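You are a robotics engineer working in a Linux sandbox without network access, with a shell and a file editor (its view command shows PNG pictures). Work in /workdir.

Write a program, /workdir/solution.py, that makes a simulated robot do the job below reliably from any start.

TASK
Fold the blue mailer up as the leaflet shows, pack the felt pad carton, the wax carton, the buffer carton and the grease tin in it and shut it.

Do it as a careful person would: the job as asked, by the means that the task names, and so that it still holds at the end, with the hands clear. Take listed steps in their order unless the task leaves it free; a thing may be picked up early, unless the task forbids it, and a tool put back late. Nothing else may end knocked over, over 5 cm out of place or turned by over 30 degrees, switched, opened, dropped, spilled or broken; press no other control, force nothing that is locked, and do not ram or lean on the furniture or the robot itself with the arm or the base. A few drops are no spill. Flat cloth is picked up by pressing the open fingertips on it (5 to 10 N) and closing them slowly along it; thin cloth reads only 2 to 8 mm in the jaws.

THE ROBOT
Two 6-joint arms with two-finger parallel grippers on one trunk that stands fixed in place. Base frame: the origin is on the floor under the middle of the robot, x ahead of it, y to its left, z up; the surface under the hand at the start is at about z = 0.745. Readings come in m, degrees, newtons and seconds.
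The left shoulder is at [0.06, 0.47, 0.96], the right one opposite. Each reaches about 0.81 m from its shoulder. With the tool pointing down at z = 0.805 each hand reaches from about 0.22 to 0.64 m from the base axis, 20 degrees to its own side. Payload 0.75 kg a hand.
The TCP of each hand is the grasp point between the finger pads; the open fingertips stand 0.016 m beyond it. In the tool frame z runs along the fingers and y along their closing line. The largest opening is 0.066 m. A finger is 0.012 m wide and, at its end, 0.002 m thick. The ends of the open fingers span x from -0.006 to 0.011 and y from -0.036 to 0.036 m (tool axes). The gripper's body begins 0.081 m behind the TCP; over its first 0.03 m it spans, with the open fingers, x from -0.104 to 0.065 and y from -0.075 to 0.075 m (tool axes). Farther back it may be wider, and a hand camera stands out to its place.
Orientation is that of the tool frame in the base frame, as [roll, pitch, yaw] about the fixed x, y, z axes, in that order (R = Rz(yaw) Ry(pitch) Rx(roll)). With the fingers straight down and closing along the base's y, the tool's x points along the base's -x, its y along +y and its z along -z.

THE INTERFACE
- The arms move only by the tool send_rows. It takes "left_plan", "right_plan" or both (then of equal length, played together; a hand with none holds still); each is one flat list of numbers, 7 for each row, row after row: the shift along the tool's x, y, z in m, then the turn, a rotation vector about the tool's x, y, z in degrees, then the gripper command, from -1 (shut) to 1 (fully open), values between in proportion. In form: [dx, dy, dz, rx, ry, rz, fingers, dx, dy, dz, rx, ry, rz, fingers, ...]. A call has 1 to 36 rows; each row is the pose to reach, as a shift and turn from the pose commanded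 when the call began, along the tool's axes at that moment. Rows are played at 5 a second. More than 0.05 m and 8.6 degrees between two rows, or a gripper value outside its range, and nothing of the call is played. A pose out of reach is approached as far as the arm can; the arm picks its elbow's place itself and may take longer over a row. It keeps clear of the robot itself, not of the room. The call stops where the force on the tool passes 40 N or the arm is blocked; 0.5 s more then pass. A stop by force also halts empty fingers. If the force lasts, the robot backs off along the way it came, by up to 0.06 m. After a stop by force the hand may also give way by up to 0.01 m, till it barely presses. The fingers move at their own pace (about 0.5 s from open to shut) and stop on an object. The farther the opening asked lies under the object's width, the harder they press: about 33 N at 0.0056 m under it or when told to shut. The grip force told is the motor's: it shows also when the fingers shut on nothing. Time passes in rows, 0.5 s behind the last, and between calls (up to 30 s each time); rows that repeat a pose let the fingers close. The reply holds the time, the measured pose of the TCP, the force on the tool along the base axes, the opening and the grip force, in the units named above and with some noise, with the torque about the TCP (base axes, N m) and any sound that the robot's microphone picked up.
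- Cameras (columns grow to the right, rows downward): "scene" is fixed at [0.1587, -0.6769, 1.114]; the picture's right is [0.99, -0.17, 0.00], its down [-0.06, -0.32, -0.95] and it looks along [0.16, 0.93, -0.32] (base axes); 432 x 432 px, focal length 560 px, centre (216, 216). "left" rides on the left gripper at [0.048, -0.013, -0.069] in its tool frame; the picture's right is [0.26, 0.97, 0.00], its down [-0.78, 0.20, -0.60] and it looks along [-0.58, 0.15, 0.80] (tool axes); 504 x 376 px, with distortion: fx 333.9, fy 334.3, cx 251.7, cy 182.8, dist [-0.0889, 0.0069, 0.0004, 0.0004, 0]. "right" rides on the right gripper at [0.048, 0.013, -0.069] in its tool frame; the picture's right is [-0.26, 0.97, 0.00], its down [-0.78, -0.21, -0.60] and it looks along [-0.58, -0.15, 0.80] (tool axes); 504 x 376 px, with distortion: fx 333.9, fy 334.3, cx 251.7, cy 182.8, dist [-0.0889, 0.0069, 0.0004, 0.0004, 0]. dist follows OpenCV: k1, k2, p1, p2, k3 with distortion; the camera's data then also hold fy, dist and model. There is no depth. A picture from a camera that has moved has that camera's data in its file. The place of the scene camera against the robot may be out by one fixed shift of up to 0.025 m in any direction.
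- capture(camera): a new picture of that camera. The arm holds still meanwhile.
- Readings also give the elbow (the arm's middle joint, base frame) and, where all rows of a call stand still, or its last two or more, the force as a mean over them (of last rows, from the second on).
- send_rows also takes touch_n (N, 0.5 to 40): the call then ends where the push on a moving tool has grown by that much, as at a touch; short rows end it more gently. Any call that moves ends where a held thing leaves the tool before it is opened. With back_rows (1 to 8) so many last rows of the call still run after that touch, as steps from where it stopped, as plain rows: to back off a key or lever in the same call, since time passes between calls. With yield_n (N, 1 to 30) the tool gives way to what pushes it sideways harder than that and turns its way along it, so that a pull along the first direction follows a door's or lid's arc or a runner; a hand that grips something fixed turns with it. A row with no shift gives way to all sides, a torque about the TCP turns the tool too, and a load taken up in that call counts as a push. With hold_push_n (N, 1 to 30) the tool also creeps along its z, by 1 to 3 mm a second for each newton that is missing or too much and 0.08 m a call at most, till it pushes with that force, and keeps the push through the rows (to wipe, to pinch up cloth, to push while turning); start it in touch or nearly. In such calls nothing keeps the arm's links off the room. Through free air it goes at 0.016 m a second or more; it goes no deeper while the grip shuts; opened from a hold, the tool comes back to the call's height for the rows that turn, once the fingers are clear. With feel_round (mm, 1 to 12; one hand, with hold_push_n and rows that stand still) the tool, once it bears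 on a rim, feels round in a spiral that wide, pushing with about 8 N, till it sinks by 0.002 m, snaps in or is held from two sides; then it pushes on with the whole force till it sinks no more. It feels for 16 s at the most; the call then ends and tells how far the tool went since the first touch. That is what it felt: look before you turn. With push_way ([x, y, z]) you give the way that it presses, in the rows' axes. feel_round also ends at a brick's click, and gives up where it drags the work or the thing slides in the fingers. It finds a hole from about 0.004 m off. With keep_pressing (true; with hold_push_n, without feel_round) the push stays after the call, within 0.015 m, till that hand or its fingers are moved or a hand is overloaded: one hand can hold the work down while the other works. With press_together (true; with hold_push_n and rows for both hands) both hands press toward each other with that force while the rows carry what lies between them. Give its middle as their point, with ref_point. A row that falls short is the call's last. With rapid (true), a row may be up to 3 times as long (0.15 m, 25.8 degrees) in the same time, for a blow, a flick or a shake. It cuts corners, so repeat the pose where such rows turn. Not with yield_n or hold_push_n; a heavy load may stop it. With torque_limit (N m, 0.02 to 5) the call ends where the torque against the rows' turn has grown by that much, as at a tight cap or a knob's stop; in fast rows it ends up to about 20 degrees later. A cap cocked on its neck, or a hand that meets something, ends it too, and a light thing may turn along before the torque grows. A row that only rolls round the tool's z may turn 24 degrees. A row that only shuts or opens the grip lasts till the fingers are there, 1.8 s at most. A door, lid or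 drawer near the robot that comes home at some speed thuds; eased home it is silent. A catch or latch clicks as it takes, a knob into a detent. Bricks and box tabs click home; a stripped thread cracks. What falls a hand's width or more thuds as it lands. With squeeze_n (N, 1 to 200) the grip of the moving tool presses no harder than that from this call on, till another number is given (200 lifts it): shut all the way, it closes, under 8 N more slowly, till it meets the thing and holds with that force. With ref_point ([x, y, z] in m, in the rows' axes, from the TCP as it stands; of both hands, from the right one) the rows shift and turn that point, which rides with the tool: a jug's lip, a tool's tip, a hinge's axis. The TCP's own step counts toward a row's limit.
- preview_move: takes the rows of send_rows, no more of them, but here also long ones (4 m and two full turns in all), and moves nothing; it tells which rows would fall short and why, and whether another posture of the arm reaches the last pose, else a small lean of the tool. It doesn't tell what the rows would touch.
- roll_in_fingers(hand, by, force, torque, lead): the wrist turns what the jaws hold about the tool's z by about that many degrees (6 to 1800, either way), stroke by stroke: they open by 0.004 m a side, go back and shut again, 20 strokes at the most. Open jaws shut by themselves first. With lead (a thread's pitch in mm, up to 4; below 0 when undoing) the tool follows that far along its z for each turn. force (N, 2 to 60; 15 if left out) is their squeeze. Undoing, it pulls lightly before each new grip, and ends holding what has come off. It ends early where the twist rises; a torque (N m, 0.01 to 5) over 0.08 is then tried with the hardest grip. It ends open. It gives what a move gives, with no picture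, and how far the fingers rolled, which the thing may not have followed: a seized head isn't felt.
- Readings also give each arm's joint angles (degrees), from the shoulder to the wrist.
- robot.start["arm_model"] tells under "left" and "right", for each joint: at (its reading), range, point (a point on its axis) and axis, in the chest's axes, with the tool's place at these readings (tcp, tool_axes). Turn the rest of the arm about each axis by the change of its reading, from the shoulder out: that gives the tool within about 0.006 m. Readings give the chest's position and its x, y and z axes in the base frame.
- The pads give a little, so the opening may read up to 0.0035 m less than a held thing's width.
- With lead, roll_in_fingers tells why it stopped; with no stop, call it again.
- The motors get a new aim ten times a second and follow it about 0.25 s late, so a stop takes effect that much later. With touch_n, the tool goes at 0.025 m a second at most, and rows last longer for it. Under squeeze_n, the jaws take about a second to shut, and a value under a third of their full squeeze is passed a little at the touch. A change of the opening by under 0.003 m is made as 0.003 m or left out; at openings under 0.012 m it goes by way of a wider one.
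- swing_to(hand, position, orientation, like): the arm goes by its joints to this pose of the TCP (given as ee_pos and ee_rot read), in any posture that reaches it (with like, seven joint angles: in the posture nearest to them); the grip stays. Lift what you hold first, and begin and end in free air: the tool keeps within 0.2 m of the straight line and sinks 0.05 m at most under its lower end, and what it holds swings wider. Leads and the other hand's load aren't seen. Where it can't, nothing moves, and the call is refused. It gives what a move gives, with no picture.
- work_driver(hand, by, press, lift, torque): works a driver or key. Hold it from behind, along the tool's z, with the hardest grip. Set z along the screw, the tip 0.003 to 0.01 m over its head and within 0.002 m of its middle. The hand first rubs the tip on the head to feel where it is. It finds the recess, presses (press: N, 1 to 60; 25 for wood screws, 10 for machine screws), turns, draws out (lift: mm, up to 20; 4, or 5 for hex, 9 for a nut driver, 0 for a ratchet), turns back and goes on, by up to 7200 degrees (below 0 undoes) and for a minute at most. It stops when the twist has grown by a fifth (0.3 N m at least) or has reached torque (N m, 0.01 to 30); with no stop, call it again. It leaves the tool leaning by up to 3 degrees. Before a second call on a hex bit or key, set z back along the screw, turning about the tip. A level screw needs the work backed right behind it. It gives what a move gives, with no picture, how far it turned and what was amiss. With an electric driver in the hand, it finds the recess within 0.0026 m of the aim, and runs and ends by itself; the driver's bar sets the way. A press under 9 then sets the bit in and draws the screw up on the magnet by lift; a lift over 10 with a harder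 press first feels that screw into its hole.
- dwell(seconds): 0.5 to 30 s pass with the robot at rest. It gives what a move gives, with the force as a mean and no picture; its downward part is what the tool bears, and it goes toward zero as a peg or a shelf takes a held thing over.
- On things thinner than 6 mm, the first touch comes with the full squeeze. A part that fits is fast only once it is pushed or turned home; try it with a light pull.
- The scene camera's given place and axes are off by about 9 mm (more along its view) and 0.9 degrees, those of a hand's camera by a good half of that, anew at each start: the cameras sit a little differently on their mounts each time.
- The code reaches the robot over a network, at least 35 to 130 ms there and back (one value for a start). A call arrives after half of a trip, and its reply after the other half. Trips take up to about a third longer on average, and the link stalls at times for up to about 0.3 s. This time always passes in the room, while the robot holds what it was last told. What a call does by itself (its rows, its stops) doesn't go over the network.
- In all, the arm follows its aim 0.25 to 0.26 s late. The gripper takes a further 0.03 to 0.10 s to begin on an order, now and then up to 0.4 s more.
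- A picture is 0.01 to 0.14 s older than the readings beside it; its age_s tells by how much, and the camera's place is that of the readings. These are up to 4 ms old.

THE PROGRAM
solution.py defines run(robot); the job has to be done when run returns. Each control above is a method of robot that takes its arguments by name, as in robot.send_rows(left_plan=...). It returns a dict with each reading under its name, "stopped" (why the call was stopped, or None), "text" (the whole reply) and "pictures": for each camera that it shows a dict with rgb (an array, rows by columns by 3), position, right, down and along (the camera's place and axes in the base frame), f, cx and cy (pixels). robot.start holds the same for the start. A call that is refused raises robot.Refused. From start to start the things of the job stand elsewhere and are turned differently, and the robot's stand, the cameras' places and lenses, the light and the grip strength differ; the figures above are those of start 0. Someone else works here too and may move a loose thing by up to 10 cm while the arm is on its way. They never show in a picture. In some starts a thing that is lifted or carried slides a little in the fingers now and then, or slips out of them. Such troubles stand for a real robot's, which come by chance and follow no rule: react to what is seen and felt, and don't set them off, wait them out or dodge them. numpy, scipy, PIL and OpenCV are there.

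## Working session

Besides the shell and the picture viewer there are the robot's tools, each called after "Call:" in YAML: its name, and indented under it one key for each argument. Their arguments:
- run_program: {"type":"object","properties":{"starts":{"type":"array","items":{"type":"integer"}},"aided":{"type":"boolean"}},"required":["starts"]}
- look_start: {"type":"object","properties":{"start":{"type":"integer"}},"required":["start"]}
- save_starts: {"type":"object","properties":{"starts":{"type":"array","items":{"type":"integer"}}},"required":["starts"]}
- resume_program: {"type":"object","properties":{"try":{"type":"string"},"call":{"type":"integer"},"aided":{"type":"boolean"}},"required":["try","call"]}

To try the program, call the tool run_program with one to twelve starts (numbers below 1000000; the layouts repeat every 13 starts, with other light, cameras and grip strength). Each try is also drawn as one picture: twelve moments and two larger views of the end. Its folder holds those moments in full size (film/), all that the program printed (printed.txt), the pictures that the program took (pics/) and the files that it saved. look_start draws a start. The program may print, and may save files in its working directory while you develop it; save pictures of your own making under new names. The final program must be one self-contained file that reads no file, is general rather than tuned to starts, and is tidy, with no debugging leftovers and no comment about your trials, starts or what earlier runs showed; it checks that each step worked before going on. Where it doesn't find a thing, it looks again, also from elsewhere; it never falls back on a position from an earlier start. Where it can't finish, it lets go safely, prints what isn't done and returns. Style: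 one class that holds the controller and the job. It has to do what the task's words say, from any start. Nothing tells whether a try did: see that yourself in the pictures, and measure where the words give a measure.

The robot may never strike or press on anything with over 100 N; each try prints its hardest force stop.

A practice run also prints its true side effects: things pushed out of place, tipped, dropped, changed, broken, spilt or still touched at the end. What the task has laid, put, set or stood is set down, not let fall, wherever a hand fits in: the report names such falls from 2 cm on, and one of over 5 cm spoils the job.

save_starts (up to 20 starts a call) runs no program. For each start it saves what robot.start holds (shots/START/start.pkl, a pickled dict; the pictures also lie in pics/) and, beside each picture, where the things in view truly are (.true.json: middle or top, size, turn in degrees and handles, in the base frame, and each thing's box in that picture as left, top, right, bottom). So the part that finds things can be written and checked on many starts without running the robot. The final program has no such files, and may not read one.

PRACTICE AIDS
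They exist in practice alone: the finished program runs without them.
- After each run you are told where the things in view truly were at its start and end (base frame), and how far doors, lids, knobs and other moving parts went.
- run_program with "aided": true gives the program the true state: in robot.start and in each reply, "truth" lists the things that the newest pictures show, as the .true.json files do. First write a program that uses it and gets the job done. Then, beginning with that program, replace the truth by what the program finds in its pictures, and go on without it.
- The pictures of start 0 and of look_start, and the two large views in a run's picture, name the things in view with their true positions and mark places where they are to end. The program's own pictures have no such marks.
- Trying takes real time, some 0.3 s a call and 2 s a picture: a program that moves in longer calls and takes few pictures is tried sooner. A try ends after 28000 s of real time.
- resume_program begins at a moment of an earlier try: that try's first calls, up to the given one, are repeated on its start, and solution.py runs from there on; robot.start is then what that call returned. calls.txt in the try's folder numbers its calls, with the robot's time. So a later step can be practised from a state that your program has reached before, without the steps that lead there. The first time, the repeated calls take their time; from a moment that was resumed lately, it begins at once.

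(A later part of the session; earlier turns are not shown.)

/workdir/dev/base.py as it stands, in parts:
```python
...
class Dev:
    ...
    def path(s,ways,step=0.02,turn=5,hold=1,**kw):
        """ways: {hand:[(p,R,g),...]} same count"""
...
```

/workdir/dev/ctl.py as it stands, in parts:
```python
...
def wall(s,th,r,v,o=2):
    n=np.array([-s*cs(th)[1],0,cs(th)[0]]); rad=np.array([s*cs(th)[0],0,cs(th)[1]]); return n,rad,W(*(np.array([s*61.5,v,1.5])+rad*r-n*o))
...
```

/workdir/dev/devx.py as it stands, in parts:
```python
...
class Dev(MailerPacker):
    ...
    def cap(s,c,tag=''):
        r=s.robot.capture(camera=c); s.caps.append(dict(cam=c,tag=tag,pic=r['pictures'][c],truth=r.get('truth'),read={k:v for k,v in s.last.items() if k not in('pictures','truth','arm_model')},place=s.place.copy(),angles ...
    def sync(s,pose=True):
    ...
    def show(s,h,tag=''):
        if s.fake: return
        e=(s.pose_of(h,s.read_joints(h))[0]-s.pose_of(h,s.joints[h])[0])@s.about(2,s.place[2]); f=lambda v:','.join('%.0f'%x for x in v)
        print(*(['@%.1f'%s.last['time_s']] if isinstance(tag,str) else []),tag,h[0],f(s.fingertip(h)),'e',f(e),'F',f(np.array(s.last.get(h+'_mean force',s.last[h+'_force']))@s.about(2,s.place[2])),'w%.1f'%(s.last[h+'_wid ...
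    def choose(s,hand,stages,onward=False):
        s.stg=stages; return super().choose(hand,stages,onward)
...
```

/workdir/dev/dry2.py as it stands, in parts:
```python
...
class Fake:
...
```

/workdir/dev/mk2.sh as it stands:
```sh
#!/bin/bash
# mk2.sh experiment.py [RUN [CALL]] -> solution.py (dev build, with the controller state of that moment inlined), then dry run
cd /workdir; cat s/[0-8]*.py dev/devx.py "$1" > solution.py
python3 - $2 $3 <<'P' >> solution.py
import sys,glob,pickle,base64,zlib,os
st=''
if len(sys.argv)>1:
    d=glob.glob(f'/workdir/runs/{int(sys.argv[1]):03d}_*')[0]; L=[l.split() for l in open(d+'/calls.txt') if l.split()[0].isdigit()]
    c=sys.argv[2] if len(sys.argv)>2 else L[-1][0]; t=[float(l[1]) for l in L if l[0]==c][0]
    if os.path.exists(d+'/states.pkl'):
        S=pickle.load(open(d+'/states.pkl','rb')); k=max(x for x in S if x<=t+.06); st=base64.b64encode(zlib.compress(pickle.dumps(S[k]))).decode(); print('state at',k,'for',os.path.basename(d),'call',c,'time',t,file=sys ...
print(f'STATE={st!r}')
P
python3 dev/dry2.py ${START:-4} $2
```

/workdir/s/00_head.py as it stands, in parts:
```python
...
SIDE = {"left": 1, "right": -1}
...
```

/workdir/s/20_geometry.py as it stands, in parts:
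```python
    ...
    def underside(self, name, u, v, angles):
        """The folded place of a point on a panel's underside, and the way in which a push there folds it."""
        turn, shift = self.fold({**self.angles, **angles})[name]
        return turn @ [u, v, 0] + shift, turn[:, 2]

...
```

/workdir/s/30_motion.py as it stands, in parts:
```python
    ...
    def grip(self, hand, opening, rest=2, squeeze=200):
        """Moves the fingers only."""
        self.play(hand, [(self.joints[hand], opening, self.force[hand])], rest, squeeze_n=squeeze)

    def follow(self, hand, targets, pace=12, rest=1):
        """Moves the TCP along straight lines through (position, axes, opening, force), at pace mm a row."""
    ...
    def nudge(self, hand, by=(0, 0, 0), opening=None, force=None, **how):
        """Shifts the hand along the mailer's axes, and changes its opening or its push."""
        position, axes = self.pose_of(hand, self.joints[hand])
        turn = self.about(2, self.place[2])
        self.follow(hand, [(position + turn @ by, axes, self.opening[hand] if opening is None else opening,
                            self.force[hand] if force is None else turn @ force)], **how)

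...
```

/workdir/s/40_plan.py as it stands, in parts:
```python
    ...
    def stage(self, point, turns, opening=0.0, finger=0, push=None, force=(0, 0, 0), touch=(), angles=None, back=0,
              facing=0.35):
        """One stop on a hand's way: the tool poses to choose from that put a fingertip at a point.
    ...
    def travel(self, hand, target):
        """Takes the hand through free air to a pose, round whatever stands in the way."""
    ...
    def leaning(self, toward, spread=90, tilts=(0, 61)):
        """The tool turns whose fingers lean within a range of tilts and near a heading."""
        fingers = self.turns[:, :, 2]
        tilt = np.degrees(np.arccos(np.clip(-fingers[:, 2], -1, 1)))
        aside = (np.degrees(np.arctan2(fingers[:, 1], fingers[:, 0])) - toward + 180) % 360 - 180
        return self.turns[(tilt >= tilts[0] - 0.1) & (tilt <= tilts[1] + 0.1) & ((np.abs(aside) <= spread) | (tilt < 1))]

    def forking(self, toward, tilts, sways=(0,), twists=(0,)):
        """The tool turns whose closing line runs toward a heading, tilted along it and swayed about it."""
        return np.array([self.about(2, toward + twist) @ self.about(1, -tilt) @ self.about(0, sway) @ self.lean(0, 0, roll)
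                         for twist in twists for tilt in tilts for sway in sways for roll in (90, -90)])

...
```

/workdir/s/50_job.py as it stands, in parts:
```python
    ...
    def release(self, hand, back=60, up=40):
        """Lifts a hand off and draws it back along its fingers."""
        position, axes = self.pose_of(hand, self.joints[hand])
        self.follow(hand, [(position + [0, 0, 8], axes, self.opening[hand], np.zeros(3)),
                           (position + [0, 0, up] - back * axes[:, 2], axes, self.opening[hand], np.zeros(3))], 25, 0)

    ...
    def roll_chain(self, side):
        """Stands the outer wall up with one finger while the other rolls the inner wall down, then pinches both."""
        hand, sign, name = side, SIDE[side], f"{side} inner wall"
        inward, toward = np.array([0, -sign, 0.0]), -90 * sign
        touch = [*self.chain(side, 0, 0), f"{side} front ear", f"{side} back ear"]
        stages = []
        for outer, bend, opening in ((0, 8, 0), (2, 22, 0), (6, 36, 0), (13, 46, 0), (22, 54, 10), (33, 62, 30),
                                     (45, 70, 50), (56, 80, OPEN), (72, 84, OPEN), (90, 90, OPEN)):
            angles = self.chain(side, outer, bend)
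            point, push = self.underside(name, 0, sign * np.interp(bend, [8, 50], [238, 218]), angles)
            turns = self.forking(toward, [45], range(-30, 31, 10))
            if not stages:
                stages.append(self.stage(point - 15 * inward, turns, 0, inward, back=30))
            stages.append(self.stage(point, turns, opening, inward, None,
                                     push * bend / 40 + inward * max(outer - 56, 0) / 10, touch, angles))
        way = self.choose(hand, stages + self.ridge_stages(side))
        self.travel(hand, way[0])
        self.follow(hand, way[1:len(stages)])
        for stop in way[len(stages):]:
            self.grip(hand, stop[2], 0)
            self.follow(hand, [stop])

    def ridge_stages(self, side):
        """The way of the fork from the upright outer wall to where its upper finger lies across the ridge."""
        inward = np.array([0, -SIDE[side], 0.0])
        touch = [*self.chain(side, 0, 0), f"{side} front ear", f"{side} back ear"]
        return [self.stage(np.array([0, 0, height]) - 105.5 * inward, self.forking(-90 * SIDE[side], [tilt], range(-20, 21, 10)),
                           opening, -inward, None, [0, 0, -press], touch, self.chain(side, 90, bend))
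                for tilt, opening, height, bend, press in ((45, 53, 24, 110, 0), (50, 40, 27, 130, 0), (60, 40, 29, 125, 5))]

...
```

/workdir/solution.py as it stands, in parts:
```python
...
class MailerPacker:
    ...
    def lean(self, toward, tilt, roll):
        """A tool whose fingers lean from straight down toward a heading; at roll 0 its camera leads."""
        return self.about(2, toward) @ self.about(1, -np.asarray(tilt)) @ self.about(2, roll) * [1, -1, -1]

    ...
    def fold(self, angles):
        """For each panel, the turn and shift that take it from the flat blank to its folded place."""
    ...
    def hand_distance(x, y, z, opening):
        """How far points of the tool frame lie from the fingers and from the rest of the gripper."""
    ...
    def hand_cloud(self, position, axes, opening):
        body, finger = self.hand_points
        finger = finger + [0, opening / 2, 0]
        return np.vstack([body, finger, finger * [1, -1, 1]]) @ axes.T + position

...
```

Call:
resume_program:
  try: "047_start4"
  call: 205
  aided: true

```text
start 4: the program ran to its end; ended at 395 s after 27 calls; force stops 0; side effects: spares box right side is still touched; spares box right inner is still touched; spares box is still touched; picture: runs/057_start4/film.png
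truly, at the start (base frame, m): blue mailer middle [0.386, 0.152, 0.746], turned -84.0 degrees; felt pad carton middle [0.424, -0.345, 0.763], turned -169.0 degrees; blue mailer inside top [0.389, 0.152, 0.748], turned -84.0 degrees; wax carton middle [0.411, -0.278, 0.763], turned -169.0 degrees; buffer carton middle [0.398, -0.213, 0.763], turned -169.0 degrees; grease tin middle [0.343, -0.153, 0.763], turned -169.0 degrees; blue mailer front wall middle [0.292, 0.143, 0.746], turned to 0.0 degrees (shut 90.0, open 0.0); blue mailer right front ear middle [0.306, 0.016, 0.746], turned to -0.0 degrees (shut 90.0, open 0.0); blue mailer right outer wall middle [0.399, 0.017, 0.746], turned to 0.0 degrees (shut 90.0, open 0.0); blue mailer right wall top middle [0.402, -0.019, 0.746], turned to 0.0 degrees (shut 90.0, open 0.0); blue mailer back wall middle [0.479, 0.161, 0.746], turned to -0.0 degrees (shut 90.0, open 0.0); spares board middle [0.405, -0.249, 0.749], turned -169.0 degrees; blue mailer right back ear middle [0.49, 0.034, 0.746], turned to 0.0 degrees (shut 90.0, open 0.0); blue mailer left front ear middle [0.281, 0.27, 0.746], turned to -0.0 degrees (shut 90.0, open 0.0); blue mailer right inner wall middle [0.406, -0.054, 0.746], turned to 0.0 degrees (shut 90.0, open 0.0); blue mailer left outer wall middle [0.372, 0.287, 0.746], turned to 0.0 degrees (shut 90.0, open 0.0)
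truly, at the end (base frame, m): blue mailer middle [0.385, 0.113, 0.826], turned -79.0 degrees; felt pad carton middle [0.424, -0.345, 0.763], turned -169.0 degrees; blue mailer inside top [0.389, 0.114, 0.827], turned -79.0 degrees; wax carton middle [0.411, -0.279, 0.763], turned -169.0 degrees; buffer carton middle [0.398, -0.214, 0.763], turned -169.0 degrees; grease tin middle [0.344, -0.153, 0.763], turned -169.0 degrees; blue mailer right outer wall middle [0.408, 0.006, 0.83], turned to 88.2 degrees (shut 90.0, open 0.0); blue mailer right inner wall middle [0.405, 0.024, 0.846], turned to 103.7 degrees (shut 90.0, open 0.0); blue mailer right wall top middle [0.412, -0.001, 0.864], turned to 43.0 degrees (shut 90.0, open 0.0); blue mailer right front ear middle [0.37, 0.001, 0.836], turned to 89.2 degrees (shut 90.0, open 0.0); blue mailer back wall middle [0.453, 0.119, 0.853], turned to 81.8 degrees (shut 90.0, open 0.0); blue mailer front wall middle [0.324, 0.091, 0.862], turned to 81.8 degrees (shut 90.0, open 0.0); blue mailer right lid wing middle [0.5, -0.011, 0.909], turned to -1.9 degrees (shut 90.0, open 0.0); blue mailer lid middle [0.477, 0.099, 0.94], turned to -0.1 degrees (shut 90.0, open 0.0); blue mailer left front ear middle [0.329, 0.2, 0.892], turned to 68.4 degrees (shut 90.0, open 0.0); blue mailer left back ear middle [0.408, 0.219, 0.886], turned to 64.0 degrees (shut 90.0, open 0.0)
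truly, parts that move: blue mailer front wall turns from 90 (shut) to 0 (open) degrees: 0 at the start, 0 to 81.8 on the way, 81.8 at the end; blue mailer right front ear turns from 90 (shut) to 0 (open) degrees: -0 at the start, -0 to 96.4 on the way, 89.2 at the end; blue mailer right outer wall turns from 90 (shut) to 0 (open) degrees: 0 at the start, 0 to 91.4 on the way, 88.2 at the end; blue mailer right wall top turns from 90 (shut) to 0 (open) degrees: 0 at the start, 0 to 62.8 on the way, 43 at the end; blue mailer back wall turns from 90 (shut) to 0 (open) degrees: -0 at the start, -0 to 81.8 on the way, 81.8 at the end; blue mailer right back ear turns from 90 (shut) to 0 (open) degrees: 0 at the start, 0 to 96.3 on the way, 89.4 at the end; blue mailer left front ear turns from 90 (shut) to 0 (open) degrees: -0 at the start, -0 to 80.4 on the way, 68.4 at the end; blue mailer right inner wall turns from 90 (shut) to 0 (open) degrees: 0 at the start, 0 to 129.3 on the way, 103.7 at the end
@370.7 fork f1 r -3,-86,40 e -2,-0,-3 F 3,3,0 w51.7  M397,157,9 rwt=18 row=90 riw=98 rfe=90 rbe=90 lfe=80 fw=80 lbe=77 bw=80
@372.8 fork f1 r -1,-93,43 e -1,-1,0 F -9,-6,5 w40.4  rwt=14 row=85 riw=108 rfe=88 rbe=88
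@374.9 fork f2 r -1,-95,43 e -1,-0,-4 F -8,-5,8 w40.5 
2 l -0,-68,33 e -0,2,-0 F -2,7,6 w0.0  M399,152,9 row=89 rwt=13 riw=124 fw=81 bw=81 rw=1
4 l 2,-90,27 e 2,-2,5 F -1,14,5 w0.0  M395,143,16 t5 row=90 rwt=23 riw=129 rbe=90 rfe=90
5 l -3,-103,29 e -3,-8,9 F -2,15,5 w0.0  M383,134,24 t11 riw=127 rwt=32
@382.7 pushed l -3,-103,29 e -3,-8,9 F -2,15,5 w0.0 
@383.8 relaxed l -5,-104,27 e -5,-9,7 F -0,4,6 w0.0  M383,134,24 t11 riw=125 rwt=35
@385.5 press r 12,-112,35 e 13,-16,-12 F -1,-5,13 w41.7  M383,134,24 t10 riw=123 rwt=38
@386.7 press r 12,-111,34 e 13,-15,-13 F -2,-4,19 w42.1  riw=119 rwt=43
@387.8 press r 12,-110,30 e 13,-15,-16 F 1,-1,22 w42.5  M383,134,24 t11 row=89 riw=101 rwt=63
@395.1 end r -17,-132,74 e -15,7,-18 F 11,11,-11 w43.5  M385,113,11 t16 riw=104 rwt=43 rw=-2 lfe=68 low=-1
```

```bash
cd /workdir; python3 - <<'E'
p='s/50_job.py'; t=open(p).read()
i=t.index('        way = self.choose(hand, stages + self.ridge_stages(side))')
t=t[:i]+'''        way = self.choose(hand, stages + self.pinch_stages(side))
        self.travel(hand, way[0])
        self.follow(hand, way[1:], rest=3)

    def fork_stage(self, side, tilt, opening, height, top, inner, press=0):
        """A stop of the fork astride the double wall, with its outer fingertip on the outer wall."""
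        inward = np.array([0, -SIDE[side], 0.0])
        angles = {f"{side} outer wall": 90, f"{side} wall top": top, f"{side} inner wall": inner}
        return self.stage(np.array([0, 0, height]) - 105.5 * inward, self.forking(-90 * SIDE[side], [tilt], range(-30, 31, 10)),
                          opening, -inward, None, [0, 0, -press], [*angles, f"{side} front ear", f"{side} back ear"], angles)

    def pinch_stages(self, side):
        return [self.fork_stage(side, *stop) for stop in ((38, 60, 22, 20, 85), (30, 51, 22, 20, 100), (22, 40, 24, 20, 118),
                (15, 30, 26, 22, 125), (8, 20, 28, 35, 124), (3, 12, 28, 50, 122), (0, 4, 28, 58, 122))]

    def lock_side(self, side):
        """Pushes the inner wall upright with one hand while the other presses the ridge till the tabs click."""
        other, sign, name = self.other(side), SIDE[side], f"{side} inner wall"
        outward = np.array([0, sign, 0.0])
        way = self.choose(side, [self.fork_stage(side, *stop) for stop in (
            (6, 24, 28, 50, 118), (20, 34, 28, 45, 108), (35, 40, 29, 45, 95), (48, 42, 30, 45, 85), (60, 40, 30, 45, 80),
            (60, 40, 28, 55, 75, 18))], True)
        self.follow(side, way[:-1])
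        self.show(side, 'fork')
        self.follow(side, way[-1:], pace=1, rest=2)
        self.show(side, 'seat')
        self.grip(side, 44)
        self.show(side, 'open')
        self.angles.update({f"{side} outer wall": 90, f"{side} wall top": 55, name: 75})
        self.release(other, 20, 40)
        turns, stages = self.leaning(90 * sign, 40, (30, 55)), []
        for top, inner, force in ((55, 58, 0), (55, 75, 1), (58, 88, 3), (62, 100, 4), (66, 108, 6), (68, 112, 8)):
            angles = {f"{side} wall top": top, name: inner}
            point, push = self.underside(name, 0, sign * 228, angles)
            stages.append(self.stage(point, turns, push=push, force=force * push, touch=[name], angles=angles))
        way = self.choose(other, stages)
        self.travel(other, way[0])
        self.follow(other, way[1:], rest=2)
        self.show(other, 'pushed')
        for press in (22, 26, 30):
            self.nudge(side, force=(0, 0, -press), rest=2)
            self.show(side, 'press')
            if "click" in self.last["text"]:
                break


'''
open(p,'w').write(t)
E
cat > dev/e29.py <<'E'
def exp(s):
    s.cap('scene'); s.sync(); h='right'
    s.follow(h,s.choose(h,s.pinch_stages(h),True),rest=3); s.show(h,'pinch')
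    s.cap('right'); s.sync(); s.trace=2
    s.lock_side(h); s.cap('right'); s.cap('left'); s.cap('scene')
    s.nudge(h,force=(0,0,0),opening=60); s.release(h,50,10); s.release('left',40,40);  s.cap('scene'); s.show(h,'end')
E
dev/mk2.sh dev/e29.py 47 205 2>&1| tail -4
```

```text
exp r cost 87 gap 11 6 6 11 11 11 10 | 59/42/114 46/29/130 14/31/164 -0/30/180 rw:b[-119    5  -89] 7 riw:b[ 43   3 -43] 21
lock_side r cost 88 gap 11 8 14 8 24 23 | 10/31/168 58/40/116 90/60/90 90/60/90 rw:b[-74  29 -87] 9 lid:b[-74  60 -40] 41
lock_side l cost 31 gap 15 15 14 11 10 5 | -76/41/76 -76/41/76 -76/41/76 -76/41/76 right:f 7 fw:b[-55 -28 -86] 10
dry ok: robot 26 s, cpu 0.9 s, max rotvec step 7.6
```

Call:
resume_program:
  try: "047_start4"
  call: 205
  aided: true

```text
start 4: the program ran to its end; ended at 398 s after 24 calls; force stops 1, the hardest at 40 N; side effects: spares box is still touched; spares box right side is still touched; spares box right inner is still touched; assembly bench is still touched; picture: runs/058_start4/film.png
truly, at the start (base frame, m): blue mailer middle [0.386, 0.152, 0.746], turned -84.0 degrees; felt pad carton middle [0.424, -0.345, 0.763], turned -169.0 degrees; blue mailer inside top [0.389, 0.152, 0.748], turned -84.0 degrees; wax carton middle [0.411, -0.278, 0.763], turned -169.0 degrees; buffer carton middle [0.398, -0.213, 0.763], turned -169.0 degrees; grease tin middle [0.343, -0.153, 0.763], turned -169.0 degrees; blue mailer front wall middle [0.292, 0.143, 0.746], turned to 0.0 degrees (shut 90.0, open 0.0); blue mailer right front ear middle [0.306, 0.016, 0.746], turned to -0.0 degrees (shut 90.0, open 0.0); blue mailer right outer wall middle [0.399, 0.017, 0.746], turned to 0.0 degrees (shut 90.0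, open 0.0); blue mailer right wall top middle [0.402, -0.019, 0.746], turned to 0.0 degrees (shut 90.0, open 0.0); blue mailer back wall middle [0.479, 0.161, 0.746], turned to -0.0 degrees (shut 90.0, open 0.0); spares board middle [0.405, -0.249, 0.749], turned -169.0 degrees; blue mailer right back ear middle [0.49, 0.034, 0.746], turned to 0.0 degrees (shut 90.0, open 0.0); blue mailer left front ear middle [0.281, 0.27, 0.746], turned to -0.0 degrees (shut 90.0, open 0.0); blue mailer right inner wall middle [0.406, -0.054, 0.746], turned to 0.0 degrees (shut 90.0, open 0.0); blue mailer left outer wall middle [0.372, 0.287, 0.746], turned to 0.0 degrees (shut 90.0, open 0.0)
truly, at the end (base frame, m): blue mailer middle [0.399, 0.138, 0.747], turned -83.0 degrees; felt pad carton middle [0.424, -0.345, 0.763], turned -169.0 degrees; wax carton middle [0.411, -0.279, 0.763], turned -169.0 degrees; buffer carton middle [0.398, -0.214, 0.763], turned -169.0 degrees; grease tin middle [0.344, -0.153, 0.763], turned -169.0 degrees; blue mailer right outer wall middle [0.412, 0.036, 0.779], turned to 90.1 degrees (shut 90.0, open 0.0); blue mailer right inner wall middle [0.411, 0.049, 0.786], turned to 120.8 degrees (shut 90.0, open 0.0); blue mailer right back ear middle [0.45, 0.044, 0.781], turned to 89.7 degrees (shut 90.0, open 0.0); blue mailer right wall top middle [0.412, 0.038, 0.814], turned to 43.2 degrees (shut 90.0, open 0.0); blue mailer right front ear middle [0.374, 0.034, 0.782], turned to 89.7 degrees (shut 90.0, open 0.0); blue mailer front wall middle [0.333, 0.13, 0.779], turned to 81.7 degrees (shut 90.0, open 0.0); blue mailer back wall middle [0.465, 0.147, 0.779], turned to 81.7 degrees (shut 90.0, open 0.0); blue mailer right lid wing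 middle [0.493, 0.033, 0.871], turned to 0.5 degrees (shut 90.0, open 0.0); blue mailer lid middle [0.478, 0.148, 0.87], turned to -0.1 degrees (shut 90.0, open 0.0); blue mailer left front ear middle [0.346, 0.237, 0.782], turned to 80.3 degrees (shut 90.0, open 0.0); blue mailer left outer wall middle [0.381, 0.273, 0.747], turned to -0.4 degrees (shut 90.0, open 0.0)
truly, parts that move: blue mailer front wall turns from 90 (shut) to 0 (open) degrees: 0 at the start, 0 to 81.7 on the way, 81.7 at the end; blue mailer right front ear turns from 90 (shut) to 0 (open) degrees: -0 at the start, -0 to 92.4 on the way, 89.7 at the end; blue mailer right outer wall turns from 90 (shut) to 0 (open) degrees: 0 at the start, 0 to 90.7 on the way, 90.1 at the end; blue mailer right wall top turns from 90 (shut) to 0 (open) degrees: 0 at the start, 0 to 48.1 on the way, 43.2 at the end; blue mailer back wall turns from 90 (shut) to 0 (open) degrees: -0 at the start, -0 to 81.7 on the way, 81.7 at the end; blue mailer right back ear turns from 90 (shut) to 0 (open) degrees: 0 at the start, 0 to 92.4 on the way, 89.7 at the end; blue mailer left front ear turns from 90 (shut) to 0 (open) degrees: -0 at the start, -0 to 80.4 on the way, 80.3 at the end; blue mailer right inner wall turns from 90 (shut) to 0 (open) degrees: 0 at the start, 0 to 123.7 on the way, 120.8 at the end
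@372.1 pinch r -3,-96,29 e -3,6,1 F -9,-10,0 w17.2  M395,155,8 riw=124 row=90 rwt=42 rfe=90 rbe=90 lfe=80 fw=81 lbe=77 bw=81
2 r -2,-89,29 e -2,0,-5 F 9,12,0 w34.4  riw=114 row=89 rwt=31 rw=1
4 r -2,-94,44 e -2,-3,-2 F -11,-9,3 w41.4  rwt=24 row=82 riw=95 rbe=88 rfe=88
5 r 1,-99,49 e 1,-4,0 F -11,-8,4 w39.0  rwt=22 row=84 riw=90
@377.7 fork r 1,-99,49 e 1,-4,0 F -11,-8,4 w39.0 
@379.1 seat r 2,-97,39 e 2,-2,-7 F -6,-3,18 w41.1  row=87 rwt=34 riw=102
@380.8 open r 2,-98,36 e 2,-2,-10 F -4,-1,17 w46.4  rwt=35 riw=101
2 l -3,-66,27 e -3,-0,-0 F -3,6,5 w0.0  M395,155,8 t1 rwt=39 riw=105 rbe=89 rfe=89
4 l -6,-94,21 e -6,-5,4 F -4,9,6 w0.0  M396,147,8 t15 row=90 riw=121 rwt=45
5 l -8,-100,25 e -8,-5,9 F -12,17,15 w0.0  M400,144,5 t9
@390.1 pushed l -8,-100,25 e -8,-5,9 F -12,17,15 w0.0 
@391.2 press r -0,-103,21 e -0,-8,-24 F -1,1,16 w48.5  M401,144,5 t9
@392.4 press r -0,-103,21 e -0,-8,-24 F 5,4,19 w48.4  riw=119 rwt=47
@393.5 press r 0,-103,21 e 0,-8,-24 F 3,2,24 w48.4  M401,143,5 t9 riw=118 rwt=48 fw=82 bw=82
ERR the right arm was stopped: stopped in row 3 (right hand): the force on the tool passed its limit at 40 N (the readings are from after the stop); the commanded pose is now the measured one
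 M399,138,7 riw=121 rwt=43
```

```bash
cd /workdir
cat > /tmp/sa.py <<'E'
import runpy,sys,itertools,numpy as np
sys.argv=['x','4']; sys.path.insert(0,'/workdir/dev'); import dry2
G=runpy.run_path('/workdir/solution.py'); s=G['MailerPacker'](dry2.Fake(4)); s.place=np.array([0,0,0.])
for sd in('left','right'): s.angles.update({sd+' front ear':85,sd+' back ear':85})
s.angles.update({'front wall':82,'back wall':82,'right outer wall':90,'right wall top':60,'right inner wall':120})
P={n:(s.panel_points[n]@R.T+t) for n,(R,t) in s.fold(s.angles).items()}
free=np.vstack([p for n,p in P.items() if n in('front wall','back wall','lid','flap','right wing','left wing','base','left front ear','left back ear')])
def gap(pts,pos,R,w):
    l=(pts-pos)@R; f,b=s.hand_distance(*l.T,w); return min(f.min()+4,b.min())
body=np.vstack([np.stack(np.meshgrid(*[np.linspace(a,b,int((b-a)/10)+2) for a,b in box.T]),-1).reshape(-1,3) for box in G['HAND_BOXES']]); s.hand_points=(body,s.hand_points[1])
pin=[]
for u,z,sw,t in itertools.product(range(-45,46,10),(30,45),range(-40,41,10),(0,4)):
    for R in s.forking(90,[t],[sw]):
        pos=np.array([u,-100,z])-R@[2,0,16]; g=gap(free,pos,R,10)-1.5
        if g>7: pin.append((g,(u,z,sw,t,int(np.sign(R[0,0]))),pos,R))
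pre=[]
for u,az,t,roll in itertools.product(range(-45,56,10),range(-140,-29,15),(55,65,75),range(0,360,30)):
    R=s.lean(az,t,roll); a=R[:,2]; h=np.array([a[0],a[1],0]); h/=abs(h[1])
    pos=np.array([u,-97,72])+h*14-R@[2,0,16]; g=gap(free,pos,R,0)-1.5
    if g>7: pre.append((g,(u,az,t,roll),pos,R))
print(len(pin),len(pre)); out=[]
for g,k,pos,R in pin:
    C=s.hand_cloud(pos,R,10).astype('f'); C=C[(C[:,1]>-135)&(C[:,2]<230)]
    for g2,k2,pos2,R2 in pre:
        if min(g,g2)>9 and abs(k[0]-k2[0])>25: out.append((min(g,g2,gap(C,pos2,R2,0)),k,k2))
out.sort(key=lambda x:-x[0]); seen=set()
for o in out:
    key=(o[1][4],o[2][1],o[2][3])
    if key not in seen and len(seen)<16: seen.add(key); print(round(float(o[0])),o[1:])
E
time python3 /tmp/sa.py
```

```text
210 206
3 ((-25, 45, -30, 4, 1), (5, -80, 75, 90))
1 ((-25, 45, -30, 4, -1), (5, -80, 75, 90))
-1 ((15, 45, -40, 4, 1), (-25, -95, 75, 90))
-1 ((5, 45, -40, 4, -1), (-25, -95, 75, 90))
-3 ((5, 45, -40, 4, 1), (-25, -95, 65, 180))
-3 ((5, 45, -40, 4, -1), (-25, -95, 65, 180))
-4 ((-5, 45, -40, 0, -1), (-35, -110, 55, 120))
-4 ((-15, 45, 10, 4, 1), (-45, -50, 55, 300))
-4 ((-5, 45, -40, 0, 1), (-35, -110, 55, 90))
-4 ((-5, 45, -40, 4, 1), (-35, -110, 55, 150))
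-5 ((-5, 45, -40, 4, 1), (-35, -110, 55, 120))
-5 ((-15, 45, 10, 4, 1), (-45, -80, 55, 240))
-5 ((-45, 45, 10, 4, 1), (-5, -80, 65, 180))
-5 ((-5, 45, -40, 4, -1), (-35, -110, 55, 150))
-5 ((-5, 45, -40, 0, -1), (-35, -110, 55, 90))
-5 ((5, 30, -40, 4, 1), (-25, -95, 65, 0))
real	0m3.613s
user	0m3.081s
sys	0m0.193s
```

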